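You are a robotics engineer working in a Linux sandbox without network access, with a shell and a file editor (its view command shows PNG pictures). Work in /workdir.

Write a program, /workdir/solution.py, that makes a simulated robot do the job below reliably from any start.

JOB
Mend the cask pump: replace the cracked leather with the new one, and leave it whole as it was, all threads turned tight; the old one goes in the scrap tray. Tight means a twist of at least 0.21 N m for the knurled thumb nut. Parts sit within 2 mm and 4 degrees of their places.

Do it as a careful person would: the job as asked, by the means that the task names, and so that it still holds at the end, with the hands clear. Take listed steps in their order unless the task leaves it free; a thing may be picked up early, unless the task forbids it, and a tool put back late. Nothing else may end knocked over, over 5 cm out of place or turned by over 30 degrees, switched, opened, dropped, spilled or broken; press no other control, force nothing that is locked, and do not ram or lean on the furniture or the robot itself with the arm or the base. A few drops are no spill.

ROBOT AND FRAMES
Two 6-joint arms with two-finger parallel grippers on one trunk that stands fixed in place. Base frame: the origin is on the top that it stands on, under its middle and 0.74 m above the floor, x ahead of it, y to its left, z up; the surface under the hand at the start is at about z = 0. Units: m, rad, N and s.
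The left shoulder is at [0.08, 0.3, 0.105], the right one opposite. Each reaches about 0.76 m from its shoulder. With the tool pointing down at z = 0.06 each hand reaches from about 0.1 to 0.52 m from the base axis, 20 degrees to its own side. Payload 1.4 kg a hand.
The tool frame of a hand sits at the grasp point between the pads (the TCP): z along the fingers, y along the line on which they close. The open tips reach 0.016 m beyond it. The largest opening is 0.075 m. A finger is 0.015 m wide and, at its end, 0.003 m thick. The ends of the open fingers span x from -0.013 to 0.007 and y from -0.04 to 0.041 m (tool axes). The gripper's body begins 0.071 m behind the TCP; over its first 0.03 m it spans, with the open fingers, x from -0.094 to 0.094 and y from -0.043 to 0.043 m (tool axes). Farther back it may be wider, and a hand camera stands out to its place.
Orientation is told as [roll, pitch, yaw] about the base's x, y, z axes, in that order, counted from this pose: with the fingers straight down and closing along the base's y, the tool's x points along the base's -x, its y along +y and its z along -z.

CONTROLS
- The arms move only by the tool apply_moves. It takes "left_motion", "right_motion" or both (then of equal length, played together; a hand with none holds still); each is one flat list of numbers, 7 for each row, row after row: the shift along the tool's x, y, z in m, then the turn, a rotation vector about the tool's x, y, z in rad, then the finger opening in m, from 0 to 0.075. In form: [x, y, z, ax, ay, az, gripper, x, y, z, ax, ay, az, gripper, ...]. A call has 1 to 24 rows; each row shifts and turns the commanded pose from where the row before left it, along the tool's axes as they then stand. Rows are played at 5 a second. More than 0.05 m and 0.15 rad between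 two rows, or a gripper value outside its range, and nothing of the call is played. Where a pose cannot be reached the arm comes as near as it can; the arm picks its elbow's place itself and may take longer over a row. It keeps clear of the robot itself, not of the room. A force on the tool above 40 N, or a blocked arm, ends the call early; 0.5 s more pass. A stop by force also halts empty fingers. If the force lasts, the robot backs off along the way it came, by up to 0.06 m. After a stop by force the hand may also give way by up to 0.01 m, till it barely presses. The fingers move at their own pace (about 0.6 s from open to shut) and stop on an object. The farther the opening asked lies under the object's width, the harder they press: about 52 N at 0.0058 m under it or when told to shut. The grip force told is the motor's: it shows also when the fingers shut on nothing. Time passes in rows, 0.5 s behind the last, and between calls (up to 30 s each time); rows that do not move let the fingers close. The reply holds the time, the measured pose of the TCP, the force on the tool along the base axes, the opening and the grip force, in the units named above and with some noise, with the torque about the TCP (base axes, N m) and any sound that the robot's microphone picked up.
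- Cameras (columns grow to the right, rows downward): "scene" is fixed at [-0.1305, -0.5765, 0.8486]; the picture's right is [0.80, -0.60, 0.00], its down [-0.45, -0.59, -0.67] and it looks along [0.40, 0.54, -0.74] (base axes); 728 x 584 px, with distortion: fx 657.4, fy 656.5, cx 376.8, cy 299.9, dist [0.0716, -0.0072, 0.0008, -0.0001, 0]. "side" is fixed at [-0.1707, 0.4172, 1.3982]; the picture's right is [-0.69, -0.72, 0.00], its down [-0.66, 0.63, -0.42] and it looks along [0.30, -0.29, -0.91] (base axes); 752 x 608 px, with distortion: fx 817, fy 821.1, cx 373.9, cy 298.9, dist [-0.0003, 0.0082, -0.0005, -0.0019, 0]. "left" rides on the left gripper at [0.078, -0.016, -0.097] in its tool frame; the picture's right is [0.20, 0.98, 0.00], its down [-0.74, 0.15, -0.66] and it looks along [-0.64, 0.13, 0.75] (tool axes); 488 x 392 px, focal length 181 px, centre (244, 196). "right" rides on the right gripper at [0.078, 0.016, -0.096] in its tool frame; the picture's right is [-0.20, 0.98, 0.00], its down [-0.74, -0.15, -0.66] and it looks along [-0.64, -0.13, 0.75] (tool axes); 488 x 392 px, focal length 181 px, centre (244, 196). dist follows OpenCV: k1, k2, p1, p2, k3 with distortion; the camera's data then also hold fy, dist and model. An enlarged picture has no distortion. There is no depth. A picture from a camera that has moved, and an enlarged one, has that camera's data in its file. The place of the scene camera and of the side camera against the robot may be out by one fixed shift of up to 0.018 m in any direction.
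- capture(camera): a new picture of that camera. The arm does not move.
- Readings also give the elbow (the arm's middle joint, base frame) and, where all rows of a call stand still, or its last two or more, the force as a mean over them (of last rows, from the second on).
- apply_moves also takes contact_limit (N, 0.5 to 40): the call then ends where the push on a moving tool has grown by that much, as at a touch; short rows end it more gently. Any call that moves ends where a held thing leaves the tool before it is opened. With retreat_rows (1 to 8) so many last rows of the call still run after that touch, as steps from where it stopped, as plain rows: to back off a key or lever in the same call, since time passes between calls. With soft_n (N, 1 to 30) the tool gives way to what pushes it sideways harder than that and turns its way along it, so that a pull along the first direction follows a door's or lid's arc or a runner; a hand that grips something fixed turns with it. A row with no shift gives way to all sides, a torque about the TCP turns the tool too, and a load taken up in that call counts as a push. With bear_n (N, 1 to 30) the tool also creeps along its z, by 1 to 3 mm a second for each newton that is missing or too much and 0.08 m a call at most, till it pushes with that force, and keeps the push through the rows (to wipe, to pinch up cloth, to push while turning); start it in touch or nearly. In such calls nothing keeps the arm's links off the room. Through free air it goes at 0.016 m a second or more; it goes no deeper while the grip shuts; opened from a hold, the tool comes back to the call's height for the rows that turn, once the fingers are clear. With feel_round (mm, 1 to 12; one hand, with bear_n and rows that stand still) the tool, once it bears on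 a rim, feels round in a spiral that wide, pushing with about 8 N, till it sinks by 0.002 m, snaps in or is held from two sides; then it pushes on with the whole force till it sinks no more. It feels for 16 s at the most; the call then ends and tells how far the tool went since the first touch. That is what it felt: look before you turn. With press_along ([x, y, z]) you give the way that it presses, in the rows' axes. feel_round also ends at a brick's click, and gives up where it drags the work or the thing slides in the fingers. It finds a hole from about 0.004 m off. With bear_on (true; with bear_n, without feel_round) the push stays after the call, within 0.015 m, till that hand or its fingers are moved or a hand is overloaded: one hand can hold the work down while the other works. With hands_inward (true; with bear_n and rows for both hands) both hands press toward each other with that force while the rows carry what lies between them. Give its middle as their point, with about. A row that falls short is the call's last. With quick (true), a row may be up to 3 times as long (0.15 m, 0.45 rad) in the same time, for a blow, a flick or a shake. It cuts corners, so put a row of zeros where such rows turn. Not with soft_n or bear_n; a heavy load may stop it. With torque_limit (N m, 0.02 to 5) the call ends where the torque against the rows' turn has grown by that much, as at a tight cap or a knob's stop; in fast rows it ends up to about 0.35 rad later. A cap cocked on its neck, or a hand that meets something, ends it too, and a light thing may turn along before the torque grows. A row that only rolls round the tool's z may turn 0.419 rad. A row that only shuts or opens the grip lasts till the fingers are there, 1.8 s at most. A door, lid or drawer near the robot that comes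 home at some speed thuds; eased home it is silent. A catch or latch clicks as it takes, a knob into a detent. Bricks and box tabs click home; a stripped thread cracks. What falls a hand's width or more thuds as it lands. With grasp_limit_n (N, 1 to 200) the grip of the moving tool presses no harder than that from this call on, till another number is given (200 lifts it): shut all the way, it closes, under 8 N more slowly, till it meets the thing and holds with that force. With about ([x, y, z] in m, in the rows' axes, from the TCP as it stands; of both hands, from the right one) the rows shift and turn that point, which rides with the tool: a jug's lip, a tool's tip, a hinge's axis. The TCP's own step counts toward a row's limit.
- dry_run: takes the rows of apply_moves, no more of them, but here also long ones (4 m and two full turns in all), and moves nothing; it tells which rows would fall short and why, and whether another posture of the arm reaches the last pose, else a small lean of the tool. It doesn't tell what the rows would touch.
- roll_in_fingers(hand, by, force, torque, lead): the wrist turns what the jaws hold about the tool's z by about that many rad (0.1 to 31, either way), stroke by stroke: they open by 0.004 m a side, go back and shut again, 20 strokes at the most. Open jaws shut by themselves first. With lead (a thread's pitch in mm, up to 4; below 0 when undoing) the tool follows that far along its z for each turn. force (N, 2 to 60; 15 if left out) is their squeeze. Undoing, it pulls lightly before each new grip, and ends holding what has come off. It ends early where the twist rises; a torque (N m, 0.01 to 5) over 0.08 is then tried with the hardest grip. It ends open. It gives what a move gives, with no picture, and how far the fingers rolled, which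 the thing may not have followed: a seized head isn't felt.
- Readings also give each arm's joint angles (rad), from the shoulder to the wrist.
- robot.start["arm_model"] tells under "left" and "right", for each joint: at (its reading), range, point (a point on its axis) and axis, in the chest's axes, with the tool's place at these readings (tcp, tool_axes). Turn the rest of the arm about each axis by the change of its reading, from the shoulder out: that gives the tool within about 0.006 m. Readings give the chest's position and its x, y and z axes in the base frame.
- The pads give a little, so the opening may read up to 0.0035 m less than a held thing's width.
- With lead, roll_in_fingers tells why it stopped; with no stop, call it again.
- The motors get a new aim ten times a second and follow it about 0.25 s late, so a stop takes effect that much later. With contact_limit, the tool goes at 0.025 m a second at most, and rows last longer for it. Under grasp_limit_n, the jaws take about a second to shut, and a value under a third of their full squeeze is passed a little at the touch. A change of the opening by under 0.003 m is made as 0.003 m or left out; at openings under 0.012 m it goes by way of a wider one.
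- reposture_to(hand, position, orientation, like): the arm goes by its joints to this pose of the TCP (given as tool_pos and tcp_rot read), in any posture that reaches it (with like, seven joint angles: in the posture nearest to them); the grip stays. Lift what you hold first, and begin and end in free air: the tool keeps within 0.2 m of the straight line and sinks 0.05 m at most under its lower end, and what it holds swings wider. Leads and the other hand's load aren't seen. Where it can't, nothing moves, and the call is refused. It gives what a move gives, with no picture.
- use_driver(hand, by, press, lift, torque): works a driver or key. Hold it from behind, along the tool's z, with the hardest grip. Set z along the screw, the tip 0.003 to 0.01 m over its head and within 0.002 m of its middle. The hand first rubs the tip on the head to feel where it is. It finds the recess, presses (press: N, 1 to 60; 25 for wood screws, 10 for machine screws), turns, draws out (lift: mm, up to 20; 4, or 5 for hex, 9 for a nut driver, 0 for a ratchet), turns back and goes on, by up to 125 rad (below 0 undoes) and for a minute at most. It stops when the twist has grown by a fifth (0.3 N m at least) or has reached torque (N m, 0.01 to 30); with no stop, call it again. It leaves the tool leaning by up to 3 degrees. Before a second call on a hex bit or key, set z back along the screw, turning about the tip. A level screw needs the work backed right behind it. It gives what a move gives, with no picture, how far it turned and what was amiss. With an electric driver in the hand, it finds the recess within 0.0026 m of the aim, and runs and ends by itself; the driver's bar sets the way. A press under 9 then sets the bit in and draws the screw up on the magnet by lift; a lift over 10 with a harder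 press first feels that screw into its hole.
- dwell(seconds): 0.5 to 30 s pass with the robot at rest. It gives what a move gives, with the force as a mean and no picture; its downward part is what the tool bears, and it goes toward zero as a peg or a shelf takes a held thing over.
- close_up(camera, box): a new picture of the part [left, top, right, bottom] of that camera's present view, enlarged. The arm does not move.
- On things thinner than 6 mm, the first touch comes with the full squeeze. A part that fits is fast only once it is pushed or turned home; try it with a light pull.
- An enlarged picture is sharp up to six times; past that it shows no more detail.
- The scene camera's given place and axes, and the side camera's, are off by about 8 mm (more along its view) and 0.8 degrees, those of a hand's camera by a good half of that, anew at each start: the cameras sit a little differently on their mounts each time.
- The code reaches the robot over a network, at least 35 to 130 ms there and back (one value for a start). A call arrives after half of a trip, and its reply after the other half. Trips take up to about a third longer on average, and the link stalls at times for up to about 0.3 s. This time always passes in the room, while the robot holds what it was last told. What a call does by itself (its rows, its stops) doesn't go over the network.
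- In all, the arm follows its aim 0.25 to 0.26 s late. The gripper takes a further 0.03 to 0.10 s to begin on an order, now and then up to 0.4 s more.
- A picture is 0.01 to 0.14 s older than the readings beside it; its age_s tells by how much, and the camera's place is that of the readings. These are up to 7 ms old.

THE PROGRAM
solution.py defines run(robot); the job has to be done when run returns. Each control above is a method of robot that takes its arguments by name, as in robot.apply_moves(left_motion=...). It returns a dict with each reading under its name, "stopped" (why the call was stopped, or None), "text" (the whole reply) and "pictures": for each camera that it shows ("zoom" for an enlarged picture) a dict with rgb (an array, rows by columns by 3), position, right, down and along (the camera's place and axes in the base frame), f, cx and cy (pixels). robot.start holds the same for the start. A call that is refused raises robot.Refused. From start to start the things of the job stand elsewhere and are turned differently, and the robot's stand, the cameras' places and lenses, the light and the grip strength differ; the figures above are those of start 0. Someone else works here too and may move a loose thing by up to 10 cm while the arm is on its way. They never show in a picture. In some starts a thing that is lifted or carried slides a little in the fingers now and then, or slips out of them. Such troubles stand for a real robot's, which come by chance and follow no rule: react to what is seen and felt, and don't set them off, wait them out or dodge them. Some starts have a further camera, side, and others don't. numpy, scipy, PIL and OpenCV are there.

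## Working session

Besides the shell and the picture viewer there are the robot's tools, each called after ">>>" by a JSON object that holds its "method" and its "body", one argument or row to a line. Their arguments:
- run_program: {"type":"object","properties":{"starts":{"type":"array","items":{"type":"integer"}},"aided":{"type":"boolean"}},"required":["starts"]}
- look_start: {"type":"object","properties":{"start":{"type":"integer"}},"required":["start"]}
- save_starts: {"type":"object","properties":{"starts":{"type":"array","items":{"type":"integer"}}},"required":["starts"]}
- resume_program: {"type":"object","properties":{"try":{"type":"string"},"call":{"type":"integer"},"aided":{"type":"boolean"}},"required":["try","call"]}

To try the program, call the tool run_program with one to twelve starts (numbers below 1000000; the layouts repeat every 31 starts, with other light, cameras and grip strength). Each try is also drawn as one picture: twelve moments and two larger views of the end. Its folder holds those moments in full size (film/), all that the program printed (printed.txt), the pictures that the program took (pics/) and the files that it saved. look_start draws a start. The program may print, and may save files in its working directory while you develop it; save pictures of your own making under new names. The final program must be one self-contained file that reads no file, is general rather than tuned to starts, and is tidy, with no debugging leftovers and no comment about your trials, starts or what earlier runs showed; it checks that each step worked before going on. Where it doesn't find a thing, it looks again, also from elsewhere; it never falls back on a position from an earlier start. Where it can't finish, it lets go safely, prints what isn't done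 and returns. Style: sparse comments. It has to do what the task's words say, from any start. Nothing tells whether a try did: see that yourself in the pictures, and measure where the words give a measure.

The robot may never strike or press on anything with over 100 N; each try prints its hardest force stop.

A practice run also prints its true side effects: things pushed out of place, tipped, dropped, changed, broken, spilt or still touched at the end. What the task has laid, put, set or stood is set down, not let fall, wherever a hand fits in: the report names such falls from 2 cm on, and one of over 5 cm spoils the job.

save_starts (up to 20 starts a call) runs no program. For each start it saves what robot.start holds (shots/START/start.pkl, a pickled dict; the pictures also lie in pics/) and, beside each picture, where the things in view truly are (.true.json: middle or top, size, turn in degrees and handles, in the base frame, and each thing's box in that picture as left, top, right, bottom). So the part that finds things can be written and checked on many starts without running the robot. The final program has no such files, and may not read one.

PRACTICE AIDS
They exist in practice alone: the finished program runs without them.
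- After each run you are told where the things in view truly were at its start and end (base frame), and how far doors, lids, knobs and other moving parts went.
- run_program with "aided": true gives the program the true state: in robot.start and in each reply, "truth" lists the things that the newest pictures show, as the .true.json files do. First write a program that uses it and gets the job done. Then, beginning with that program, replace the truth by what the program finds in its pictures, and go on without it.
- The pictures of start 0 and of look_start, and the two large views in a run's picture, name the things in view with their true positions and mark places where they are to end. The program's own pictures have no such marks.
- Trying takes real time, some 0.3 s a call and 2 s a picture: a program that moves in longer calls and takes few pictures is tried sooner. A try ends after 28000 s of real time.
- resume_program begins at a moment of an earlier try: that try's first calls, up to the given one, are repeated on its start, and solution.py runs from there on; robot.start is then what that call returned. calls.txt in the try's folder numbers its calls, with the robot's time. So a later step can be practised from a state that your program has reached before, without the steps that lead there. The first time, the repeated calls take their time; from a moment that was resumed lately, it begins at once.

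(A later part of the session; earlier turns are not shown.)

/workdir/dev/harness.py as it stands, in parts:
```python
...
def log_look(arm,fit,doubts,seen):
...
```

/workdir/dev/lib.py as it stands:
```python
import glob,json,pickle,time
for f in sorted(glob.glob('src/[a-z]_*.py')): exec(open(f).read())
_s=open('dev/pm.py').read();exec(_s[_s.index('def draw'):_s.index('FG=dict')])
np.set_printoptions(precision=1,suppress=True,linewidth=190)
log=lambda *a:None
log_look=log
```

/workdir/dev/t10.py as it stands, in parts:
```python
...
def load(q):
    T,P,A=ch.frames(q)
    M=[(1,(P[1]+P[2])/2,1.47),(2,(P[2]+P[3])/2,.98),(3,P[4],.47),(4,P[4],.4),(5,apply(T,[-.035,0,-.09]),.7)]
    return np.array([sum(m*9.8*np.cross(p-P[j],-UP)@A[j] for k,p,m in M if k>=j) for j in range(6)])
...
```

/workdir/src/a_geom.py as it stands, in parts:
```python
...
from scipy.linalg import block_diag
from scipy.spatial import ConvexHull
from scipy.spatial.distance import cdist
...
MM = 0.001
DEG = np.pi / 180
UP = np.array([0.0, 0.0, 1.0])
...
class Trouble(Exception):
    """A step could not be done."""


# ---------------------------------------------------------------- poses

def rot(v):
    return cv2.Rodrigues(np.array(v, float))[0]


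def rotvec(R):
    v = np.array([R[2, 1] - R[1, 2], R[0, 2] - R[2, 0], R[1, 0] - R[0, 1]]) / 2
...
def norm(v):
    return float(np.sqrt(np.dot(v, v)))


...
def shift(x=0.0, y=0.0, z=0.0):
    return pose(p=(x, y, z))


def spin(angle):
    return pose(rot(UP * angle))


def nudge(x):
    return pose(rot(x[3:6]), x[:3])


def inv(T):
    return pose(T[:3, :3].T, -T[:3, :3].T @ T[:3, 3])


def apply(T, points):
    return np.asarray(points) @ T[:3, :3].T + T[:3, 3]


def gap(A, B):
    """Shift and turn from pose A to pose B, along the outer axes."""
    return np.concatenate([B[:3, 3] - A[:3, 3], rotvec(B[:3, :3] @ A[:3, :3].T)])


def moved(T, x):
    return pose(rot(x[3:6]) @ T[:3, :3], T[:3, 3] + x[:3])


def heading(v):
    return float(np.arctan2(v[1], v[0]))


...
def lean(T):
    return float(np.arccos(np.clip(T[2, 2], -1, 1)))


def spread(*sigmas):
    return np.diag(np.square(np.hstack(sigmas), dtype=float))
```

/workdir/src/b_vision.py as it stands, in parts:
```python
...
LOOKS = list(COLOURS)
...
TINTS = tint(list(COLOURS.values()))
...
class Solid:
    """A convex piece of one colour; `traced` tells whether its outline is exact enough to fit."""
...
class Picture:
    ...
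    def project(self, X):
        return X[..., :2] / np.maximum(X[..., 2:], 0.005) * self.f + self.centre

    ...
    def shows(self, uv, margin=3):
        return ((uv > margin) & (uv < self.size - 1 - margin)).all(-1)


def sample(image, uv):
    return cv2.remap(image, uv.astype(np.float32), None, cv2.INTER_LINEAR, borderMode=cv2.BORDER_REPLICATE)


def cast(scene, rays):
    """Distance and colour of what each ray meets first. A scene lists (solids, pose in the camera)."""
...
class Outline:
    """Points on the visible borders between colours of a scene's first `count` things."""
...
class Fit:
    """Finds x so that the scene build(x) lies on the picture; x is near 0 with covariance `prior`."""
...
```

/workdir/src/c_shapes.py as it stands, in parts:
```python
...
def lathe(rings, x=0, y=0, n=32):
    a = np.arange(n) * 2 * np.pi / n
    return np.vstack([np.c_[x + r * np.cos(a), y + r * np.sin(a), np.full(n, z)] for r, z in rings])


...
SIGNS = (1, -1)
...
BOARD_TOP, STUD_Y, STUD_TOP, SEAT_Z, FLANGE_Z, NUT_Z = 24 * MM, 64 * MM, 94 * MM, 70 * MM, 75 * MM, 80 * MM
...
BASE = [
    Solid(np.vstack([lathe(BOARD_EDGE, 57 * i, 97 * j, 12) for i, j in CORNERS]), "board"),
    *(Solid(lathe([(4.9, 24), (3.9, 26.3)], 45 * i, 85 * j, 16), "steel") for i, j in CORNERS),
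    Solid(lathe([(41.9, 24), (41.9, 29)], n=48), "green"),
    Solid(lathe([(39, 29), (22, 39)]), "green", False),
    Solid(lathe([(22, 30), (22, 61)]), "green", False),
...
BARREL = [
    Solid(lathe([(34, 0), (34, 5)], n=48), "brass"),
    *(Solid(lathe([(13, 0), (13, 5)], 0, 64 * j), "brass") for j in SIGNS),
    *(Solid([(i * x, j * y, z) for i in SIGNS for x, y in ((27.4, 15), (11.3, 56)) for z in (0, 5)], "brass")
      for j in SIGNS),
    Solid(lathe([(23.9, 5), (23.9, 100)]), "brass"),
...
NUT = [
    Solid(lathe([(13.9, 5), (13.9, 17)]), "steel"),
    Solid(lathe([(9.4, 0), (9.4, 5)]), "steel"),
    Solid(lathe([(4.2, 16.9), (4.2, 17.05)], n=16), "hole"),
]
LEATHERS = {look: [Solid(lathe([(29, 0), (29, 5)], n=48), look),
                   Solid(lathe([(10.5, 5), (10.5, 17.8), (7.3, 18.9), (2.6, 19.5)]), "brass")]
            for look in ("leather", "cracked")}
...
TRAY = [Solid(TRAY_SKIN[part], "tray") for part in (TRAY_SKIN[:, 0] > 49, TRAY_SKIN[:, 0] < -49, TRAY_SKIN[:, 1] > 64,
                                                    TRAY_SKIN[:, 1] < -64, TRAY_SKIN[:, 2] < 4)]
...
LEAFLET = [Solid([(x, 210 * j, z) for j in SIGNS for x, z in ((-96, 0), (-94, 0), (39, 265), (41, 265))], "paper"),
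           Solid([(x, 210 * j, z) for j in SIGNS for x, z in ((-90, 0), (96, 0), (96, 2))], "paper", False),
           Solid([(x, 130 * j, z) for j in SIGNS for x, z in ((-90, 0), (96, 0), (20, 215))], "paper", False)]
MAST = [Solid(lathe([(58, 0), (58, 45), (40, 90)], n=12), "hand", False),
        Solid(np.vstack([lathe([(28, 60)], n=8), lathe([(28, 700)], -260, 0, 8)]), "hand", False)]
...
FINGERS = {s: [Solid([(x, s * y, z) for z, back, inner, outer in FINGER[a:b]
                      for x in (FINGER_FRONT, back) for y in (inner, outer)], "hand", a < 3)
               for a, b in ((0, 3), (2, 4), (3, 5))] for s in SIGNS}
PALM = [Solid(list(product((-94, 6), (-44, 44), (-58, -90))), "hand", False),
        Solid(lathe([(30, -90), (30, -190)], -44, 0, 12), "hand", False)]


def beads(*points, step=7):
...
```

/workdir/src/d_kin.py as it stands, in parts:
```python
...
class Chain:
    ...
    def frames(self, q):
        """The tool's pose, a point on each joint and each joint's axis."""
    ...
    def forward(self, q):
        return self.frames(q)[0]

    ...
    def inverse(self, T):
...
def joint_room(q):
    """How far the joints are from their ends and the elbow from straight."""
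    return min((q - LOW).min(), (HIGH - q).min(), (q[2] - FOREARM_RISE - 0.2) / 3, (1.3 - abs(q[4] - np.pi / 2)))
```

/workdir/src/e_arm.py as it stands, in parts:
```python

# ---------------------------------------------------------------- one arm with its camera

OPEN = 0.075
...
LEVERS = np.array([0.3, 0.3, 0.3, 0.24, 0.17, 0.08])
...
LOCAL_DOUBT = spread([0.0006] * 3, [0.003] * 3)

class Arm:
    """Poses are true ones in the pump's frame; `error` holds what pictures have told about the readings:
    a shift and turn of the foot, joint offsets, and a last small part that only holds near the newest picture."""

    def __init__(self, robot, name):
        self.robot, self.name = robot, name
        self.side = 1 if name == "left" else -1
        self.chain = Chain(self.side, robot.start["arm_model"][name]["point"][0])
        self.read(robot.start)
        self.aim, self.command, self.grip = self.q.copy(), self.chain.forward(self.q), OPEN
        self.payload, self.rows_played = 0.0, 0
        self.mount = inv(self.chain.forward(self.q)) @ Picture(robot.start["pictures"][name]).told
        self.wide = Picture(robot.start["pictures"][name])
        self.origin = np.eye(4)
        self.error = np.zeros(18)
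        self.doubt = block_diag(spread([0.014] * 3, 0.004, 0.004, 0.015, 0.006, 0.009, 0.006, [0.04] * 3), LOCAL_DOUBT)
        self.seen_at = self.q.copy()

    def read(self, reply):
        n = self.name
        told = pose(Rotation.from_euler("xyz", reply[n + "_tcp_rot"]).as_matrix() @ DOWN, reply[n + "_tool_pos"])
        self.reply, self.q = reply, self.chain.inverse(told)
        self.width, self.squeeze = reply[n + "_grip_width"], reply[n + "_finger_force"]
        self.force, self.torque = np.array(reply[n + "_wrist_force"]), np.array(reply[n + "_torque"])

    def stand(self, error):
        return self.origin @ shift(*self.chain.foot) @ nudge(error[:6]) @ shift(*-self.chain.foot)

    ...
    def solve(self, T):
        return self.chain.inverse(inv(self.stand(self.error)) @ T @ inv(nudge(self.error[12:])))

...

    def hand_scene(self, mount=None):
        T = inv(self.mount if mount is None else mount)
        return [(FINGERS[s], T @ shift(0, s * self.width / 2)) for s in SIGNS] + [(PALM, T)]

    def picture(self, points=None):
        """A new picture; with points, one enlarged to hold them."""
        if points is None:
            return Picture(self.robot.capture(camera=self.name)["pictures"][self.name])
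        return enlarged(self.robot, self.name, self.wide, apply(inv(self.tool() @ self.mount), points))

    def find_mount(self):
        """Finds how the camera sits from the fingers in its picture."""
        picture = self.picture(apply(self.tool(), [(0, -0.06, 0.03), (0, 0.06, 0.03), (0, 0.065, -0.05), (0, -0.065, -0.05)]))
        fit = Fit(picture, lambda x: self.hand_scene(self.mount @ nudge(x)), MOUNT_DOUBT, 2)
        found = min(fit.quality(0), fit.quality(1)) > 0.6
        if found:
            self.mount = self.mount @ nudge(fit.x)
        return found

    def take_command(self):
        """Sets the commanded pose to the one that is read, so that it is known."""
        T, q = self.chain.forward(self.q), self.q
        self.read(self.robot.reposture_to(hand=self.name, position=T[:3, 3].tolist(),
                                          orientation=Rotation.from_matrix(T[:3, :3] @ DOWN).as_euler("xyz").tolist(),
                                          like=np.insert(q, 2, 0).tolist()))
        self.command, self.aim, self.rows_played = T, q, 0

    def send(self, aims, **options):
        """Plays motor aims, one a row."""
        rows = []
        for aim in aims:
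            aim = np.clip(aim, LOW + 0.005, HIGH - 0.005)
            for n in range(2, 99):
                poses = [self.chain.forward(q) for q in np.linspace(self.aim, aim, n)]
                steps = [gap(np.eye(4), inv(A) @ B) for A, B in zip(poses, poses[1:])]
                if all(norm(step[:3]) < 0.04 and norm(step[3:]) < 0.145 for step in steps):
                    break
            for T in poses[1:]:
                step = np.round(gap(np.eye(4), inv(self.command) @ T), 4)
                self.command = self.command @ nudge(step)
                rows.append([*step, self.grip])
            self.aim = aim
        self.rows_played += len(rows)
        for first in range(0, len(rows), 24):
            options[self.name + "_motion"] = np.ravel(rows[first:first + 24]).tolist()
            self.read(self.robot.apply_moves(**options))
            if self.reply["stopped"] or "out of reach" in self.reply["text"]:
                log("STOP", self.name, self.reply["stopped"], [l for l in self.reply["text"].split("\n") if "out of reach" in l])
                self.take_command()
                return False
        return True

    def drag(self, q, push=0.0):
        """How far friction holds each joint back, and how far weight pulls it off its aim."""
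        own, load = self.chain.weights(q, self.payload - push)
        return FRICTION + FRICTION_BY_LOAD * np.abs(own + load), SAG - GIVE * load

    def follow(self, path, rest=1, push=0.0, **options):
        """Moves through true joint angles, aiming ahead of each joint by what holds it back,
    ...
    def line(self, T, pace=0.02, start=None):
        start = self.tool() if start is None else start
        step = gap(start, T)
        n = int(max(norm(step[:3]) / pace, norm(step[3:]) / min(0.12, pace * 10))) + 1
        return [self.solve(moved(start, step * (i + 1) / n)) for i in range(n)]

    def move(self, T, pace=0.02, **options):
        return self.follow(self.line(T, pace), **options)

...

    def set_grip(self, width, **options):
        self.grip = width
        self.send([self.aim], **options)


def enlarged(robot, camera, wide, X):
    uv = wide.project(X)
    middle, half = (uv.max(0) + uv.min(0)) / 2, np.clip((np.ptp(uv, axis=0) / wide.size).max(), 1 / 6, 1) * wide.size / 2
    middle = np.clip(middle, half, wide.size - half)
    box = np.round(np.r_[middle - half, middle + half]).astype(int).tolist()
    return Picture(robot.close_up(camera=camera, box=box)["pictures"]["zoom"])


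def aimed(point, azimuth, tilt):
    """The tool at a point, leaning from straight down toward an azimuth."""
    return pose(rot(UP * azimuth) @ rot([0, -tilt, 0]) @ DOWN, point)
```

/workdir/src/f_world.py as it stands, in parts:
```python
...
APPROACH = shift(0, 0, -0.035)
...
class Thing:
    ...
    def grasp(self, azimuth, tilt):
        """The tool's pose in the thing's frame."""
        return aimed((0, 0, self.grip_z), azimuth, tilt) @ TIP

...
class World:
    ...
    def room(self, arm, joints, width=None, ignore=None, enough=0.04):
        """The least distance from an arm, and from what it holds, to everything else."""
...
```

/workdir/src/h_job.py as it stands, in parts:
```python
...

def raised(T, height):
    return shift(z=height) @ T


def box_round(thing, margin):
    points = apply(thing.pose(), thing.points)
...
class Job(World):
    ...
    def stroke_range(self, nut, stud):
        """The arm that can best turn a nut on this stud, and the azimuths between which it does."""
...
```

View /workdir/dev/m.png

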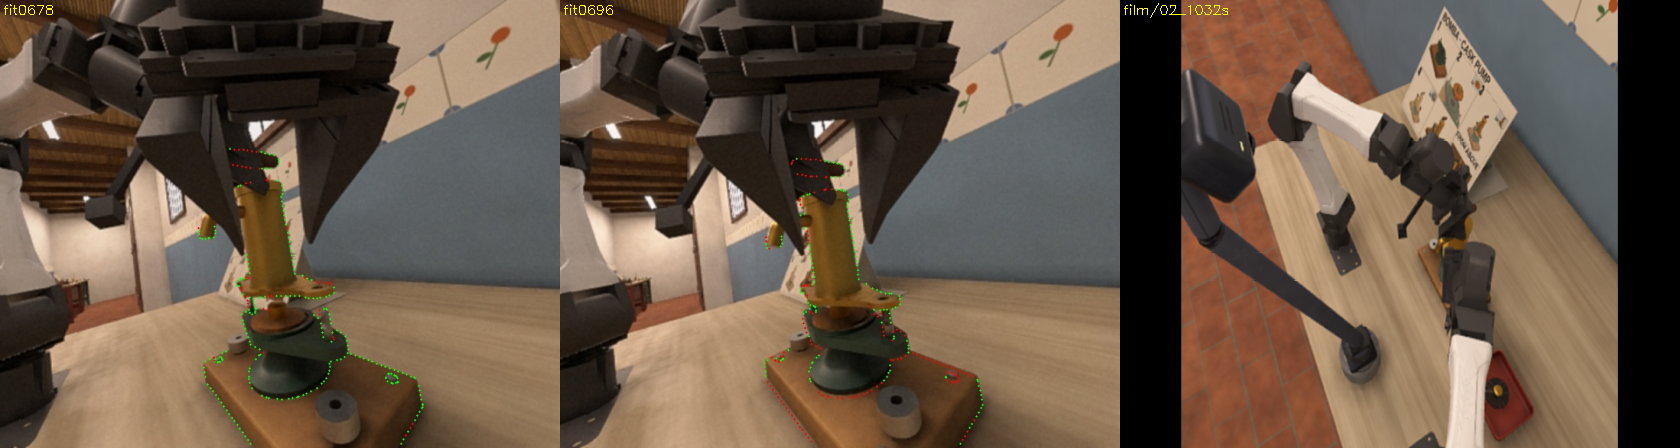

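```bash
cd /workdir && cat > dev/t14.py <<'E'
exec(open('dev/lib.py').read())
class R: pass
def mk(s):
    r=R();r.start=pickle.load(open(f'shots/{s}/start.pkl','rb'));j=Job(r)
    tr={}
    for f in glob.glob(f'shots/{s}/pics/*.true.json'):
        for t in json.load(open(f))['things']: tr[t['name']]=t
    C=np.array(tr['pump barrel']['centre'])+[.018,0,0];C[2]=0
    for t,name in((j.new,'new leather'),(j.tray,'scrap tray'),(j.leaflet,'leaflet')):
        if name in tr: x=tr[name];t.T=shift(*(x['centre']-C)[:2])@spin((x['yaw']+90)*DEG)
    j.mast.T=shift(*-C)
    for a in j.arms: a.origin=shift(*-C);a.q=np.array([-0.25, -0.55, 1.9, 0.9, np.pi / 2, 0]);a.aim=a.q
    return j,C
if __name__=='__main__':
    for s in (25,0,26,3,19,8,15,6,2,1):
        j,C=mk(s);o=''
        for t in (42,46,52):
            NUT_TILT=t*DEG
            for n in j.nuts:
                try: a,l,h=j.stroke_range(n,n.T);o+=f' {a.name[0]}{l/DEG:5.0f}{h/DEG:5.0f}'
                except Trouble: o+='   none    '
            o+=' |'
        print(s,C*1000,o)
    for name,S,com in (('barrel',BARREL,(-0.003,0,0.055)),('leather',LEATHERS['leather'],(0,0,0.006)),('nut',NUT,(0,0,0.01))):
        P=np.vstack([s.points for s in S]);H=ConvexHull(P);out=set()
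        for tri,eq in zip(H.simplices,H.equations):
            d=eq[:3]@com+eq[3];p=com-d*eq[:3];A=np.c_[P[tri[1]]-P[tri[0]],P[tri[2]]-P[tri[0]]];w=np.linalg.lstsq(A,p-P[tri[0]],rcond=None)[0]
            if w.min()>-1e-6 and w.sum()<1+1e-6: out.add((round(np.arccos(-eq[2])/DEG),round(heading(eq)/DEG) if name=='barrel' else 0,round(-d*1000)))
        print(name,sorted(out))
E
python dev/t14.py
```

```text
25 [207. 100.   0.]    none     r   45  130 |   none     r   40  130 |   none     r   35  130 |
0 [257. -50.   0.]  l -125  -45 r   45  110 | l -120  -40 r   60  105 | l -120  -25 r   65  105 |
26 [257.  50.   0.]  l -110  -45 r   45  125 | l -105  -60 r   40  120 | l -105  -65 r   25  120 |
3 [257. 150.   0.]  l  -90  -60 r   45  125 | l  -90  -60 r   35  130 |   none     r   25  120 |
19 [307. -50.   0.]  l -115  -45 r   45  105 | l -115  -40 r   35  105 | l -115  -25 r   25  100 |
8 [307.   0.   0.]  l -110  -45 r   45  110 | l -105  -40 r   40  105 | l -105  -25 r   25  105 |
15 [307.  50.   0.]  l -105  -45 r   45  115 | l -105  -35 r   40  115 | l -100  -25 r   25  115 |
6 [307. 100.   0.]  l  -95  -45 r   45  120 | l  -95  -35 r   35  120 | l  -90  -45 r   25  120 |
2 [357. 100.   0.]  l  -95  -45 r   45  115 | l  -95  -35 r   35  115 | l  -90  -25 r   25  110 |
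1 [357. 150.   0.]  l  -85  -45 r   45  110 | l  -85  -35 r   35  110 | l  -80  -25 r   25  110 |
barrel [(0, 0, 55), (63, -161, 53), (63, 161, 53), (91, -19, 36), (91, -11, 36), (91, 0, 36), (91, 11, 36), (91, 19, 36), (106, -128, 46), (106, 128, 46), (115, -95, 48), (115, -85, 48), (115, 85, 48), (115, 95, 48)]
leather [(0, 0, 6), (180, 0, 14)]
nut [(0, 0, 10), (48, 0, 14), (90, 0, 14), (180, 0, 7)]
```

```bash
cd /workdir && cat > dev/t15.py <<'E'
__name__='x';exec(open('dev/t14.py').read())
for s in (25,3):
    j,C=mk(s);n=j.nuts[0]
    AZ=np.arange(-220,50,10)
    print(s,'     ',''.join(f'{a:6d}' for a in AZ))
    for a in j.arms:
        for t in (26,32,38,46,54):
            o=''
            for az in AZ:
                T=n.T@n.grasp(az*DEG,t*DEG);q=a.solve(T);q2=a.solve(T@APPROACH)
                jr=min(joint_room(q),joint_room(q2))
                o+='     .' if jr<.06 else f'{min(9,jr*10):2.0f}{max(-9,min(9,j.room(a,q,n.opening,n)*1000)):2.0f}{max(-9,min(9,j.room(a,q2,n.opening,n)*1000)):2.0f}'
            print(a.name[0],t,'  ',o)
E
python dev/t15.py
```

```text
25         -220  -210  -200  -190  -180  -170  -160  -150  -140  -130  -120  -110  -100   -90   -80   -70   -60   -50   -40   -30   -20   -10     0    10    20    30    40
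l 26         .     .     .     .     .     .     .     .     .     . 1-9 0 2-8 4 3-6 9 3-0 9 4-6 9 4-8 4 5-9-6 5-9-9 5-9-5 5-9-3 4-8-4 4-9-4 3-9-1 3-9 4 2-9-5 2-9-9 1-9-9
l 32         .     .     .     .     .     .     .     .     .     . 1-3 9 2-2 9 2 3 9 3 6 9 4 3 9 5-9 1 5-9-9 5-9-9 5-9-9 5-9 1 5-9 0 4-6-2 4-9-3 3-9-1 2-9-2 1-9-7     .
l 38         .     .     .     .     .     .     .     .     .     .     . 1 6 9 2 6 9 3 6 9 4 2 9 5-9-9 6-9-9 6-9-9 6-9-9 6-9-9 5-8 7 4-8 1 4-7-1 3-9-3 2-9-4 1-9-9     .
l 46         .     .     .     .     .     .     .     .     .     .     .     . 2 7 9 3 7 9 4-4 1 5-9-9 5-9-9 5-9-9 5-9-9 5-9-9 5-5-4 4-9 9 3-9 4 2-9-3 1-9-9     .     .
l 54         .     .     .     .     .     .     .     .     .     .     .     .     . 2 7 9 3-4-5 4-9-9 4-9-9 3-9-9 3-9-9 4-9-9 4-5-9 4-3 9 2-8 8 1-8-1     .     .     .
r 26         .     .     .     .     .     .     .     .     .     .     .     .     .     .     .     .     .     .     .     .     .     .     .     . 1-9-5 2-9-9 2-9-9
r 32         .     .     .     .     .     .     .     .     .     .     .     .     .     .     .     .     .     .     .     .     .     .     . 1-9-1 2-9-2 2-9-7 3-9-9
r 38     1-9-9     .     .     .     .     .     .     .     .     .     .     .     .     .     .     .     .     .     .     .     .     .     . 2-9-3 2-9-4 3-9-9 3-9-9
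r 46     2-9-9     .     .     .     .     .     .     .     .     .     .     .     .     .     .     .     .     .     .     .     .     .     . 2-9-3 3-9-9 4-9-9 4-9-9
r 54     2-9-9     .     .     .     .     .     .     .     .     .     .     .     .     .     .     .     .     .     .     .     .     .     . 3-8-1 3-9-5 4-9-9 5-9-9
3         -220  -210  -200  -190  -180  -170  -160  -150  -140  -130  -120  -110  -100   -90   -80   -70   -60   -50   -40   -30   -20   -10     0    10    20    30    40
l 26         .     .     .     .     .     .     .     .     .     .     . 1-8 4 1-6 9 2-0 9 3-6 9 4-8 4 4-9 0 5-9-3 5-9-4 5-9-3 5-8-4 5-9-4 5-9-1 4-9 4 4-9-5 3-9-9 2-9-9
l 32         .     .     .     .     .     .     .     .     .     .     .     . 1 3 9 2 6 9 3 3 9 4-2 9 4-3 9 5-9 8 6-9-7 6-9-9 6-9-5 6-6-2 5-9-3 5-9-1 4-9-2 3-9-7 2-9-9
l 38         .     .     .     .     .     .     .     .     .     .     .     . 1 6 9 2 6 9 3 6 9 4 6 9 5 4 9 6-9-4 6-9-9 6-9-9 6-9-9 6-8-3 6-7-1 5-9-3 4-9-4 3-9-9 2-9-9
l 46         .     .     .     .     .     .     .     .     .     .     .     .     . 1 7 9 2 7 9 4 7 9 5 5 7 5-9-9 5-9-9 5-9-9 5-9-9 5-9-9 5-9 4 5-9-3 4-9-9 3-9-9 1-9-9
l 54         .     .     .     .     .     .     .     .     .     .     .     .     .     . 1 7 9 3 7 9 4 4 1 4-9-9 4-9-9 4-9-9 4-9-9 4-9-9 4-8-2 4-8-1 3-9-5 2-9-9     .
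r 26         .     .     .     .     .     .     .     .     .     .     .     .     .     .     .     .     .     .     .     .     .     .     .     .     .     .     .
r 32         .     .     .     .     .     .     .     .     .     .     .     .     .     .     .     .     .     .     .     .     .     .     .     .     .     . 1-9-9
r 38         .     .     .     .     .     .     .     .     .     .     .     .     .     .     .     .     .     .     .     .     .     .     .     .     . 1-9-9 2-9-9
r 46         .     .     .     .     .     .     .     .     .     .     .     .     .     .     .     .     .     .     .     .     .     .     .     . 2-9-9 2-9-9 3-9-9
r 54         .     .     .     .     .     .     .     .     .     .     .     .     .     .     .     .     .     .     .     .     .     .     . 1-8-1 2-9-5 3-9-9 4-9-9
```

```bash
cd /workdir && cp -r src dev/src_v1 && python - <<'E'
p='src/a_geom.py';s=open(p).read()
s=s.replace('''    """A step could not be done."""
''','''    """A step could not be done."""


class Lost(Trouble):
    """A thing isn't where it was thought to be."""

    def __init__(self, thing, what):
        super().__init__(f"the {thing.name} {what}")
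        self.thing = thing
''')
s=s.replace('''def nudge(x):''','''def raised(T, height):
    return shift(z=height) @ T


def nudge(x):''')
s=s.replace('''def spread(*sigmas):''','''def box(middle, *half):
    return middle + np.array(list(product((1, -1), repeat=3))) * half


def spread(*sigmas):''')
s=s.replace('from scipy.spatial import ConvexHull','from scipy.ndimage import maximum_filter\nfrom scipy.spatial import ConvexHull')
open(p,'w').write(s)

p='src/c_shapes.py';s=open(p).read()
s=s.replace('''        Solid(lathe([(30, -90), (30, -190)], -44, 0, 12), "hand", False)]
''','''        Solid(lathe([(30, -90), (30, -190)], -44, 0, 12), "hand", False)]
LINK = [Solid(lathe([(36, -30), (36, 290)], n=8), "hand", False)]
''')
open(p,'w').write(s)

p='src/e_arm.py';s=open(p).read()
s=s.replace('''        self.payload, self.rows_played = 0.0, 0
        self.mount = inv(self.chain.forward(self.q)) @ Picture(robot.start["pictures"][name]).told
        self.wide = Picture(robot.start["pictures"][name])
''','''        self.held, self.partner, self.payload, self.rows_played = None, None, 0.0, 0
        self.wide = Picture(robot.start["pictures"][name])
        self.mount = self.told_mount = inv(self.chain.forward(self.q)) @ self.wide.told
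''')
s=s.replace('''    def hand_scene(self, mount=None):
        T = inv(self.mount if mount is None else mount)
        return [(FINGERS[s], T @ shift(0, s * self.width / 2)) for s in SIGNS] + [(PALM, T)]

    def picture(self, points=None):
        """A new picture; with points, one enlarged to hold them."""
        if points is None:
            return Picture(self.robot.capture(camera=self.name)["pictures"][self.name])
        return enlarged(self.robot, self.name, self.wide, apply(inv(self.tool() @ self.mount), points))
''','''    def hand(self, T):
        return [(FINGERS[s], T @ shift(0, s * self.width / 2)) for s in SIGNS] + [(PALM, T)]

    def parts(self):
        _, P, axes = self.chain.frames(self.joints())
        ways = [(P[k + 1] - P[k]) / norm(P[k + 1] - P[k]) for k in (1, 2)]
        return self.hand(self.tool()) + [(LINK, self.stand(self.error) @ pose(np.c_[axes[1], np.cross(z, axes[1]), z], p))
                                         for z, p in zip(ways, P[1:])]

    def camera(self):
        return self.tool() @ self.mount

    def picture(self, points=None):
        picture = super().picture(points)
        self.q = self.chain.inverse(picture.told @ inv(self.told_mount))
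        return picture
''')
s=s.replace('self.hand_scene(self.mount @ nudge(x))','self.hand(inv(self.mount @ nudge(x)))')
s=s.replace('''class Arm:
''','''class Camera:
    def __init__(self, robot, name):
        self.robot, self.name = robot, name
        self.wide = Picture(robot.start["pictures"][name])
        self.origin = np.eye(4)

    def camera(self):
        return self.origin @ self.wide.told

    def picture(self, points=None):
        """A new picture; with points, one enlarged to hold them."""
        if points is None:
            return Picture(self.robot.capture(camera=self.name)["pictures"][self.name])
        uv, size = self.wide.project(apply(inv(self.camera()), points)), self.wide.size
        half = np.clip((np.ptp(uv, axis=0) / size).max(), 1 / 6, 1) * size / 2
        middle = np.clip((uv.max(0) + uv.min(0)) / 2, half, size - half)
        part = np.round(np.r_[middle - half, middle + half]).astype(int).tolist()
        return Picture(self.robot.close_up(camera=self.name, box=part)["pictures"]["zoom"])


class Arm(Camera):
''')
s=s.replace('''        self.robot, self.name = robot, name
        self.side''','''        super().__init__(robot, name)
        self.side''').replace('''        self.wide = Picture(robot.start["pictures"][name])
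        self.mount = self.told_mount = inv(self.chain.forward(self.q)) @ self.wide.told
        self.origin = np.eye(4)
''','''        self.mount = self.told_mount = inv(self.chain.forward(self.q)) @ self.wide.told
''')
s=s[:s.index('def enlarged')]+s[s.index('def aimed'):]
s=s.replace('''            self.read(self.robot.apply_moves(**options))
            if self.reply["stopped"] or "out of reach" in self.reply["text"]:
''','''            self.read(self.robot.apply_moves(**options))
            self.partner.read(self.reply)
            stopped = self.reply["stopped"]
            if stopped or "out of reach" in self.reply["text"]:
''').replace('''                self.take_command()
                return False
''','''                self.take_command()
                if self.held and "left the tool" in str(stopped):
                    self.lose()
                return False
''')
s=s.replace('''    def drag(self''','''    def lose(self):
        thing = self.held
        thing.give(None)
        self.payload = 0.0
        raise Lost(thing, "slipped out")

    def drag(self''')
s=s.replace('''    def set_grip(self''','''    def bear(self, load):
        """Takes up a load (N), or hands it over, without moving."""
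        aim = self.aim - self.drag(self.q)[1]
        self.payload = load
        friction, sag = self.drag(self.q)
        aim = np.clip(aim, self.q - friction, self.q + friction) + sag
        if norm((aim - self.aim) * LEVERS) > 0.003:
            self.send(np.linspace(self.aim, aim, 5)[1:])

    def set_grip(self''')
s=s.replace('spread([0.014] * 3,','spread([0.016] * 3,').replace('one arm with its camera','cameras and arms')
open(p,'w').write(s)
E
cat > src/f_world.py <<'E'


# ---------------------------------------------------------------- the things and the room between them

APPROACH = shift(z=-0.035)
AROUND = np.arange(-180, 180, 15) * DEG
STUDS = [shift(0, s * STUD_Y, NUT_Z) for s in SIGNS]
REST = np.array([-0.1, -0.5, 1.95, 1.15, np.pi / 2, 0])


class Thing:
    """`T` is its pose in the pump's frame or, while `hand` holds it, in that tool's.

    marks: colour, height on its axis and radius of the patches by which it is spotted
    rests: its lean, and the side that is down, in each way that it can lie (degrees)
    holds: width, height on its axis and depth of the grip when it stands, and when it has fallen
    homes: its places on the pump
    """
    marks, rests, holds, homes = [], [(0, 0)], [], []
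    weight, squeeze, yaws = 0.0, 200, 12

    def __init__(self, name, solids, **traits):
        self.name, self.solids, self.T, self.hand, self.width = name, solids, None, None, 0.0
        self.points = np.vstack([solid.points[::3] for solid in solids])
        self.size = np.ptp(self.points, axis=0).max()
        vars(self).update(traits)

    def pose(self):
        return self.T if self.hand is None else self.hand.tool() @ self.T

    def shape(self):
        return self.solids

    def upright(self):
        return lean(self.pose()) < 25 * DEG

    def over_pump(self):
        return self.pose()[2, 3] > SEAT_Z - 0.01

    def sits(self, place, within=0.0018):
        return self.hand is None and norm(gap(place, self.T)[:3]) < within and lean(self.T) < 20 * within

    def opening(self):
        return min(self.width + 0.014, OPEN)

    def grasp(self, azimuth, tilt, T=np.eye(4)):
        """The tool's pose in the thing's frame, for the thing at T; None where the jaws wouldn't close across its axis."""
        self.width, height, depth = self.holds[lean(T) > 25 * DEG]
        tool = aimed(apply(T, UP * height) - UP * depth, azimuth, tilt)
        across, axis = tool[:3, 1], T[:3, 2]
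        if abs(across @ axis) > 0.2:
            return None
        tool = moved(tool, np.r_[0, 0, 0, np.cross(axis, across) * (across @ axis)])
        return inv(T) @ tool @ shift(-0.0057 * np.clip(tilt / (38 * DEG), -1, 1), 0, -0.0125)

    @staticmethod
    def doubt(frame, *sigmas):
        J = np.array([gap(np.eye(4), frame @ nudge(x) @ inv(frame)) for x in np.eye(6) * 1e-6]).T / 1e-6
        return J @ spread(*sigmas) @ J.T

    def play(self, sigma):
        """The doubt about a held thing: it slides along the pads and swings between them."""
        return self.doubt(inv(self.T) @ shift(0.003, 0, 0.009), sigma, 0.0005, sigma,
                          0.006 + 4 * sigma, 40 * sigma, 0.006 + 4 * sigma)

    def resting(self, sigma, turn=0.02, loose=0.0002, T=None):
        """The doubt about a thing on a level top; `loose` is that about its height and the height of its edges."""
        frame = pose((self.pose() if T is None else T)[:3, :3].T, UP * self.marks[0][1] * MM)
        return self.doubt(frame, sigma, sigma, loose, [2 * loose / self.size] * 2, turn)

    def surround(self, margin):
        points = apply(self.pose(), self.points)
        return box((points.min(0) + points.max(0)) / 2, *np.ptp(points, axis=0) / 2 + margin)

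    def give(self, hand):
        self.T = self.pose() if hand is None else inv(hand.tool()) @ self.pose()
        if self.hand:
            self.hand.held = None
        if hand:
            hand.held = self
        self.hand = hand


class Nut(Thing):
    marks, rests = [("steel", 12, 13)], [(0, 0), (180, 0), (90, 0), (48, 0)]
    holds = [(0.027, 0.011, 0.003)] * 2
    homes = [raised(stud, z * MM) for stud in STUDS for z in (2, 7)]
    tilts, clearance = np.array([42, 30, 18]) * DEG, 0.014


class Leather(Thing):
    rests, holds = [(0, 0), (180, 0)], [(0.021, 0.0135, 0.0025), (0.058, 0.0025, 0.006)]
    homes, squeeze = [shift(z=SEAT_Z)], 20
    tilts, clearance = np.array([30, 20, 40]) * DEG, 0.032

    def shape(self):
        """It is narrower between the jaws."""
        if self.hand is None:
            return self.solids
        across = self.T[1, :3]
        squash = np.eye(3) - np.outer(across, across) * np.clip(0.73 * (1 - (self.hand.width + MM) / self.width), 0, 0.12)
        return [Solid(solid.points @ squash / MM, LOOKS[solid.look]) for solid in self.solids]


class Barrel(Thing):
    marks = [("brass", 60, 30)]
    rests = [(0, 0), (91, 0), *((a, s * b) for a, b in ((63, 161), (106, 128), (115, 90)) for s in SIGNS)]
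    holds = [(0.054, 0.105, 0.01), (0.048, 0.055, 0.014)]
    homes, weight = [shift(z=FLANGE_Z), shift(z=STUD_TOP - 0.004)], 5.8
    tilts, clearance = np.array([55, 45, 65]) * DEG, 0.035


def distance(balls, solids, T, enough):
    P = apply(inv(T), balls[:, :3])
    for solid in solids:
        near = np.linalg.norm(P - solid.middle, axis=1) - balls[:, 3] < solid.radius + enough
        if near.any():
            enough = min(enough, ((P[near] @ solid.planes[:, :3].T + solid.planes[:, 3]).max(1) - balls[near, 3]).min())
    return enough


def between(A, B):
    return (cdist(A[:, :3], B[:, :3]) - A[:, 3:] - B[:, 3]).min()


class World:
    def __init__(self, robot):
        self.arms = left, right = [Arm(robot, name) for name in ("left", "right")]
        left.partner, right.partner = right, left
        self.cameras = [Camera(robot, name) for name in ("side", "scene") if name in robot.start["pictures"]]
        self.base, self.mast = Thing("pump's foot", BASE), Thing("mast", MAST, T=np.eye(4))
        self.barrel, self.nuts = Barrel("barrel", BARREL), [Nut("nut", NUT) for _ in STUDS]
        self.old = Leather("cracked leather", LEATHERS["cracked"], marks=[("cracked", 5, 27)])
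        self.new = Leather("new leather", LEATHERS["leather"], marks=[("leather", 5, 27)])
        self.tray = Thing("tray", TRAY, marks=[("tray", 12, 55)])
        self.leaflet = Thing("leaflet", LEAFLET, marks=[("paper", 150, 120)], yaws=18)
        self.things = [self.base, self.barrel, *self.nuts, self.old, self.new, self.tray, self.leaflet, self.mast]

    def known(self, *but):
        return [thing for thing in self.things if thing.T is not None and thing not in but]

    def room(self, arm, joints, width=None, ignore=None, enough=0.04):
        """The least distance from an arm, and from what it holds, to everything else."""
        hand, links = arm.balls(joints, width)
        if arm.held and arm.held is not ignore:
            points = apply(arm.tool(joints=joints) @ arm.held.T, arm.held.points)
            hand = np.vstack([hand, np.c_[points, np.zeros(len(points))]])
        balls = np.vstack([hand, links[3:]])
        least = min(enough, (hand[:, 2] - hand[:, 3]).min(), between(balls, np.vstack(arm.partner.balls())) - 0.02,
                    between(hand, np.vstack([links[:3], links[0] - [0, 0, 0.06, 0]])) - 0.004)
        for thing in self.known(ignore, arm.held):
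            extra = 0.015 if thing in (self.leaflet, self.mast) else 0.0
            least = distance(balls, thing.solids, thing.pose(), least + extra) - extra
        return least

    def ease(self, arm, poses, width=None, ignore=None, enough=0.005):
        """From 0 to 1, how freely an arm takes all these poses; below 0 it can't."""
        joints = [arm.solve(T) for T in poses]
        reach = min((joint_room(q - arm.error[6:12]) - 0.06) / 0.4 for q in joints)
        if reach <= 0:
            return -1.0
        room = min(self.room(arm, q, width, ignore, enough) for q in joints) / enough
        return min(reach, 1.0) * room if room > 0 else -1.0

    def route(self, arm, goal):
        start = arm.joints()
        ends = [(q, self.room(arm, q) - 0.003) for q in (start, goal)]
        rng = np.random.default_rng(0)

        def leg(a, b):
            path = np.linspace(a, b, int(norm((b - a) * LEVERS) / 0.012) + 2)[1:]
            for q in path[rng.permutation(len(path))]:
                need = min(wish, *(room + wish * 6 * norm((q - end) * LEVERS) for end, room in ends))
                if self.room(arm, q) < need:
                    return None
            return list(path)

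        for wish in (0.025, 0.012, 0.004):
            path = leg(start, goal)
            if path:
                return path
            reached = ([(start, [])], [(goal, [])])
            for k in range(240):
                wide = 0.1 + k / 300
                via = start + (goal - start) * rng.uniform() + wide * (rng.normal(size=6) * 0.6 + [0, -0.7, 0, 0, 0, 0])
                if joint_room(via) < 0.1:
                    continue
                for side in (0, 1):
                    path = leg(reached[side][0][0], via)
                    if path:
                        reached[side].append((via, path))
                        far, rest = min(reached[1 - side], key=lambda r: norm((r[0] - via) * LEVERS))
                        link = leg(via, far)
                        if link:
                            whole = [reached[side][0][0], *path, *link, *rest[::-1], reached[1 - side][0][0]]
                            return whole[::-1] if side else whole
        raise Trouble(f"there is no free way for the {arm.name} arm")

    def travel(self, arm, T):
        path = self.route(arm, arm.solve(T))
        if not arm.follow(path[:2] + path[2:-2:2] + path[-2:]):
            raise Trouble(f"the {arm.name} arm was stopped on its way")

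    def rest(self, arm):
        if norm(arm.joints() - REST) > 0.15:
            self.travel(arm, arm.tool(joints=REST))

    def sights(self, arm, point, reach, room, tilts=(40, 25, 55, 10)):
        """Poses from which the hand's camera looks past the fingers at a point, the easiest first."""
        sight = shift(*-apply(arm.mount, np.array([0, -0.38, 0.925]) * reach))
        poses = [aimed(point, azimuth, tilt * DEG) @ sight for tilt in tilts for azimuth in AROUND]
        eases = np.array([self.ease(arm, [T], enough=room) for T in poses])
        return [poses[k] for k in np.argsort(-eases, kind="stable") if eases[k] > 0.3]

    def look(self, arm, doubts=None, focus=None):
        """Corrects the arm's error and the poses of the doubted things by a picture; tells whether they were seen."""
        doubts = doubts or {}
        picture = arm.picture(focus)
        kept = 0.9 * np.exp(-norm((arm.q - arm.seen_at) * LEVERS) / 0.03)
        fade = np.r_[np.ones(12), [kept] * 6]
        arm.error, arm.doubt, arm.seen_at = arm.error * fade, arm.doubt * np.outer(fade, fade), arm.q
        arm.doubt[12:, 12:] += LOCAL_DOUBT * (1 - kept ** 2)
        things = [self.base, *doubts, *self.known(self.base, *doubts)]
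        parts = [(thing.shape(), thing.T if thing is arm.held else thing.pose()) for thing in things]
        hand, partner = arm.hand(inv(arm.mount)), arm.partner.parts()

        def build(x):
            view = inv(arm.tool(arm.error + x[:18]) @ arm.mount)
            return [(solids, (inv(arm.mount) if thing is arm.held else view) @ (T @ nudge(x[12 + 6 * k:]) if thing in doubts else T))
                    for k, (thing, (solids, T)) in enumerate(zip(things, parts))] + [(s, view @ T) for s, T in partner] + hand

        fit = Fit(picture, build, block_diag(arm.doubt, *doubts.values()), 1 + len(doubts))
        seen = all(fit.quality(k + 1) > 0.55 for k in range(len(doubts)))
        seen &= fit.quality(0) > 0.5 or (bool(doubts) and (fit.line.thing == 0).sum() < 40)
        log_look(arm, fit, doubts, seen)
        if seen:
            arm.error, arm.doubt = arm.error + fit.x[:18], fit.cov[:18, :18]
            for k, thing in enumerate(doubts):
                thing.T = thing.T @ nudge(fit.x[18 + 6 * k:])
        return seen
E
cat > src/g_find.py <<'E'


# ---------------------------------------------------------------- finding things

GRID = 0.004
WORKPLACE = np.array([0.35, 0.0, 0.0])


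def spots(picture, camera, thing, middle, reach):
    """Points near `middle` where the picture has patches like the thing's, the likeliest first."""
    steps = np.arange(-reach, reach, GRID)
    grid = np.stack(np.meshgrid(middle[0] + steps, middle[1] + steps, 0.0), -1)[:, :, 0]

    def from_above(height):
        uv = picture.project(apply(inv(camera), grid + UP * height))
        return sample(picture.tints, np.clip(uv, -9, 9999)), picture.shows(uv)

    tints, shown = from_above(0)
    if shown.sum() < 100:
        return []
    light, score = np.median(tints[shown], axis=0) - TINTS[0], 0
    for look, height, radius in thing.marks:
        tints, shown = from_above(height * MM)
        odds = np.exp(-np.square(tints[:, :, None] - light - TINTS[[LOOKS.index(look), 0]]).sum(-1) / 0.06)
        patch = shown * odds[..., 0] / (odds.sum(-1) + 0.05)
        score += sum(s * cv2.GaussianBlur(patch, (0, 0), k * radius * MM / GRID) for s, k in ((1, 0.55), (-1, 1.3)))
    peaks = (score == maximum_filter(score, 7)) & (score > 0.04)
    return (grid[peaks] + UP * thing.marks[0][1] * MM)[np.argsort(-score[peaks])]


class Finder(World):
    def scene(self, camera, but):
        parts = [(thing.shape(), thing.pose()) for thing in self.known(but)] + self.arms[0].parts() + self.arms[1].parts()
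        return [(solids, inv(camera) @ T) for solids, T in parts]

    def floor(self, point, but):
        below = [(thing.solids, shift(-point[0], -point[1], -0.1) @ thing.T)
                 for thing in self.known(but) if thing in (self.base, self.tray)]
        return max(0.1 - cast(below, -UP[None])[0][0], 0.0)

    def guesses(self, thing, eye, spot):
        """The ways in which a thing may lie so that it is seen from `eye` at a spot."""
        for (angle, side), level in product(thing.rests, (0, BOARD_TOP, SEAT_Z)):
            lying = pose(rot([0, angle * DEG, 0])) @ spin(-side * DEG) @ shift(z=-thing.marks[0][1] * MM)
            height = -apply(lying, thing.points)[:, 2].min()
            point = eye + (spot - eye) * (eye[2] - level - height) / (eye[2] - spot[2])
            floor = self.floor(point, thing)
            if abs(floor - level) < 0.012:
                yaws = 1 if angle % 180 == 0 and isinstance(thing, (Nut, Leather)) else thing.yaws
                yield [shift(*point[:2], floor + height) @ spin(2 * np.pi * k / yaws) @ lying for k in range(yaws)]

    def match(self, picture, camera, thing, groups, sigma, loose):
        """How well the best of these guesses fits, and its pose."""
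        others, best = self.scene(camera, thing), (0.0, None)

        def fitted(T, sigma, turn):
            fit = Fit(picture, lambda x: [(thing.solids, inv(camera) @ T @ nudge(x)), *others], thing.resting(sigma, turn, loose, T))
            whole = Outline(picture, fit.scene[:1], 1)
            return fit.quality(least=max(0.45 * len(whole.uv), 20)), T @ nudge(fit.x)

        for group in groups:
            rough = sorted((fitted(T, sigma, 2.5 / thing.yaws) for T in group), key=lambda found: -found[0])
            best = max(best, rough[0], *(fitted(T, sigma / 2, 0.08) for _, T in rough[:2]), key=lambda found: found[0])
        log_match(picture, camera, thing, best)
        return best

    def spot(self, eye, thing, middle, reach):
        """Searches one camera's view for a thing and gives its pose, or None."""
        picture = eye.picture(box(middle * [1, 1, 0] + UP * thing.size / 3, reach, reach, thing.size / 3))
        camera = eye.camera()
        points = spots(picture, camera, thing, middle, reach)[:40]
        if not len(points):
            return None
        rays = apply(inv(camera), points)
        far = np.linalg.norm(rays, axis=1)
        met, look = cast(self.scene(camera, thing), rays / far[:, None])
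        free = (met > far - 0.12) & ~np.isin(look, [LOOKS.index(name) for name in ("steel", "hand", "brass")])
        best = (0.66, None)
        for point in points[free][:5]:
            picture = eye.picture(box(point, 0.6 * thing.size + 0.04))
            groups = self.guesses(thing, eye.camera()[:3, 3], point)
            found = self.match(picture, eye.camera(), thing, groups, 0.003 + thing.size / 9, 0.001 + thing.size / 150)
            best = max(best, found, key=lambda found: found[0])
            if best[0] > 0.8:
                break
        return best[1]

    def eyes(self, point):
        """The cameras, one after another, each ready to look at a point."""
        yield from self.cameras
        for arm in self.arms:
            poses = sorted(self.sights(arm, point * [1, 1, 0], 0.44, 0.05, (10, 20)), key=lambda T: T[1, 3])
            for T in poses[:1] + poses[1:][-1:]:
                self.travel(arm, T)
                yield arm
            yield self.cameras[-1]
            self.rest(arm)

    def search(self, thing, middle, reaches):
        thing.T = None
        for reach in reaches:
            for eye in self.eyes(middle):
                thing.T = self.spot(eye, thing, middle, reach)
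                if thing.T is not None:
                    return eye
        return None

    def face(self, point, reach, arms=None):
        """Brings a hand's camera close to a point; gives that arm."""
        for arm in arms or sorted(self.arms, key=lambda arm: norm(apply(arm.origin, arm.chain.foot) - point)):
            poses = [] if arm.held else self.sights(arm, point, reach, 0.035)
            if poses:
                if not arms:
                    self.rest(arm.partner)
                arm.grip = OPEN
                self.travel(arm, poses[0])
                return arm
        return None

    def find(self, thing):
        """Finds a thing anew, beginning where it was last."""
        last = np.zeros(3) if thing.T is None else thing.T[:3, 3]
        homes = [T for T in thing.homes if norm(T[:2, 3] - last[:2]) < 0.04 and last[2] > SEAT_Z - 0.01]
        if homes:
            thing.T = homes[-1]
            arm = self.face(thing.T[:3, 3], 0.14 + thing.size)
            if arm:
                quality, T = self.match(arm.picture(thing.surround(0.03)), arm.camera(), thing, [homes], 0.002, 0.002)
                if quality > 0.66:
                    thing.T = T
                    return
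        for arm in self.arms:
            self.rest(arm)
        if not self.search(thing, last, (0.17, 0.45)):
            raise Trouble(f"the {thing.name} can't be found")
        point = apply(thing.T, UP * thing.marks[0][1] * MM)
        arm = self.face(point, 0.17 + thing.size)
        if arm:
            picture, camera = arm.picture(thing.surround(0.04)), arm.camera()
            quality, T = self.match(picture, camera, thing, [[thing.T], *self.guesses(thing, point + UP, point)], 0.008, 0.002)
            if quality > 0.66:
                thing.T = T

    def survey(self):
        """Finds the pump, makes its frame the common one, and finds what stands about."""
        for arm in self.arms:
            arm.take_command()
            mounted = arm.find_mount()
            arm.move(arm.tool(joints=REST))
            if not mounted:
                arm.find_mount()
        whole = BASE + [Solid(solid.points / MM + UP * FLANGE_Z / MM, LOOKS[solid.look], solid.traced) for solid in BARREL]
        pump = Thing("pump", whole, marks=[("board", 24, 70), ("green", 45, 35), ("brass", 130, 28)])
        first = self.search(pump, WORKPLACE, (0.4,))
        if not first:
            raise Trouble("the pump can't be found")
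        for eye in self.cameras + self.arms:
            T = pump.T
            if eye in self.cameras and eye is not first:
                seen = self.spot(eye, pump, T[:3, 3], 0.25)
                T = T if seen is None else seen
            eye.found = inv(shift(*T[:3, 3]) @ spin(heading(T[:3, 0])))
        for eye in self.cameras + self.arms:
            eye.origin = eye.found
        self.base.T, self.mast.T, self.barrel.T = np.eye(4), self.arms[0].origin, self.barrel.homes[0]
        for nut, stud in zip(self.nuts, STUDS):
            nut.T = stud
        self.search(self.leaflet, np.zeros(3), (0.6,))
E
python - <<'E'
import pickle,numpy as np
np.set_printoptions(precision=2,suppress=True)
for s in range(31):
    S=pickle.load(open(f'/workdir/shots/{s}/start.pkl','rb'));P=S['pictures']
    print(s,np.array(P['scene']['position']),round(P['scene']['f']),P['scene']['rgb'].shape[:2],np.array(P['side']['position']) if 'side' in P else None,S['left_tool_pos'])
E
```

```text
0 [-0.13 -0.58  0.85] 657 (584, 728) [-0.17  0.42  1.4 ] [0.397, 0.293, 0.1124]
1 [-0.11 -0.42  0.86] 792 (584, 728) [-0.12  0.19  1.39] [0.3987, 0.2938, 0.1127]
2 [-0.25 -0.22  0.86] 792 (584, 728) [-0.3   1.17  0.49] [0.398, 0.2923, 0.1134]
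3 [-0.24 -0.49  0.77] 792 (584, 728) [-0.25  0.31  1.46] [0.3972, 0.2936, 0.1121]
4 [-0.05 -0.57  0.74] 729 (584, 728) [0.03 0.29 1.04] [0.3985, 0.2928, 0.1126]
5 [ 0.66 -0.24  0.92] 658 (584, 728) [ 0.   -0.14  1.04] [0.3988, 0.2936, 0.111]
6 [-0.06 -0.35  0.98] 646 (584, 728) [-0.15  0.35  1.1 ] [0.3971, 0.2932, 0.1326]
7 [-0.26 -0.43  0.82] 792 (584, 728) [-0.1   0.14  1.12] [0.3987, 0.2928, 0.1134]
8 [-0.56 -0.63  0.91] 792 (584, 728) [-0.04  0.25  1.03] [0.3977, 0.294, 0.1129]
9 [ 0.65 -0.3   0.93] 792 (584, 728) [0.08 0.23 1.11] [0.3976, 0.2927, 0.1126]
10 [ 0.57 -0.3   0.95] 718 (584, 728) [-0.05  1.01  0.34] [0.3068, 0.2932, 0.1321]
11 [ 0.63 -0.4   0.91] 727 (584, 728) [-0.11  0.02  1.45] [0.3976, 0.2926, 0.1134]
12 [0.08 1.09 0.68] 640 (584, 728) [0.38 0.16 1.55] [0.3886, 0.2209, 0.1126]
13 [-0.2   0.66  0.78] 643 (584, 728) [0.5  0.3  1.04] [0.3976, 0.2938, 0.1128]
14 [-0.18 -0.47  0.77] 792 (584, 728) [ 0.12 -0.02  1.51] [0.3986, 0.2929, 0.1131]
15 [-0.08 -0.36  0.96] 648 (584, 728) [-0.11  0.24  1.09] [0.3975, 0.2929, 0.1107]
16 [-0.21 -0.36  0.94] 786 (584, 728) [-0.25  0.16  1.48] [0.3986, 0.2927, 0.1128]
17 [ 0.07 -0.42  0.93] 790 (584, 728) [-0.03  0.15  1.09] [0.3983, 0.292, 0.1213]
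18 [-0.23 -0.53  0.72] 792 (584, 728) [0.01 1.02 0.54] [0.3972, 0.2927, 0.1124]
19 [-0.3  -0.61  0.64] 792 (584, 728) [ 0.29 -0.01  1.07] [0.3975, 0.293, 0.1131]
20 [-0.38 -0.5   0.72] 764 (584, 728) [0.24 0.13 1.17] [0.3984, 0.2928, 0.1123]
21 [0.25 0.85 0.65] 692 (584, 728) [0.07 0.02 1.09] [0.3989, 0.2938, 0.1131]
22 [-0.37 -0.67  1.13] 792 (584, 728) [-0.01  0.22  1.05] [0.398, 0.2933, 0.1053]
23 [-0.22  0.35  0.87] 792 (584, 728) [-0.07 -0.38  1.35] [0.3062, 0.2936, 0.1123]
24 [-0.24 -0.5   0.76] 792 (584, 728) [0.05 0.36 1.04] [0.3983, 0.2928, 0.1127]
25 [-0.26 -0.34  0.9 ] 732 (584, 728) [-0.8  -0.56  0.71] [0.3886, 0.2213, 0.1268]
26 [-0.29 -0.52  0.71] 709 (584, 728) [-0.16  0.06  1.09] [0.3056, 0.2935, 0.1176]
27 [-0.41 -0.39  0.68] 792 (584, 728) [-0.02  0.3   1.06] [0.3989, 0.2929, 0.1143]
28 [-0.34 -0.42  0.67] 792 (584, 728) [-0.    0.93  0.67] [0.3976, 0.2927, 0.1077]
29 [-0.11 -0.52  0.88] 725 (584, 728) [-0.03  0.2   1.09] [0.3881, 0.2209, 0.131]
30 [-0.19 -0.36  0.9 ] 792 (584, 728) [0.06 0.21 1.14] [0.3986, 0.2921, 0.1124]
```

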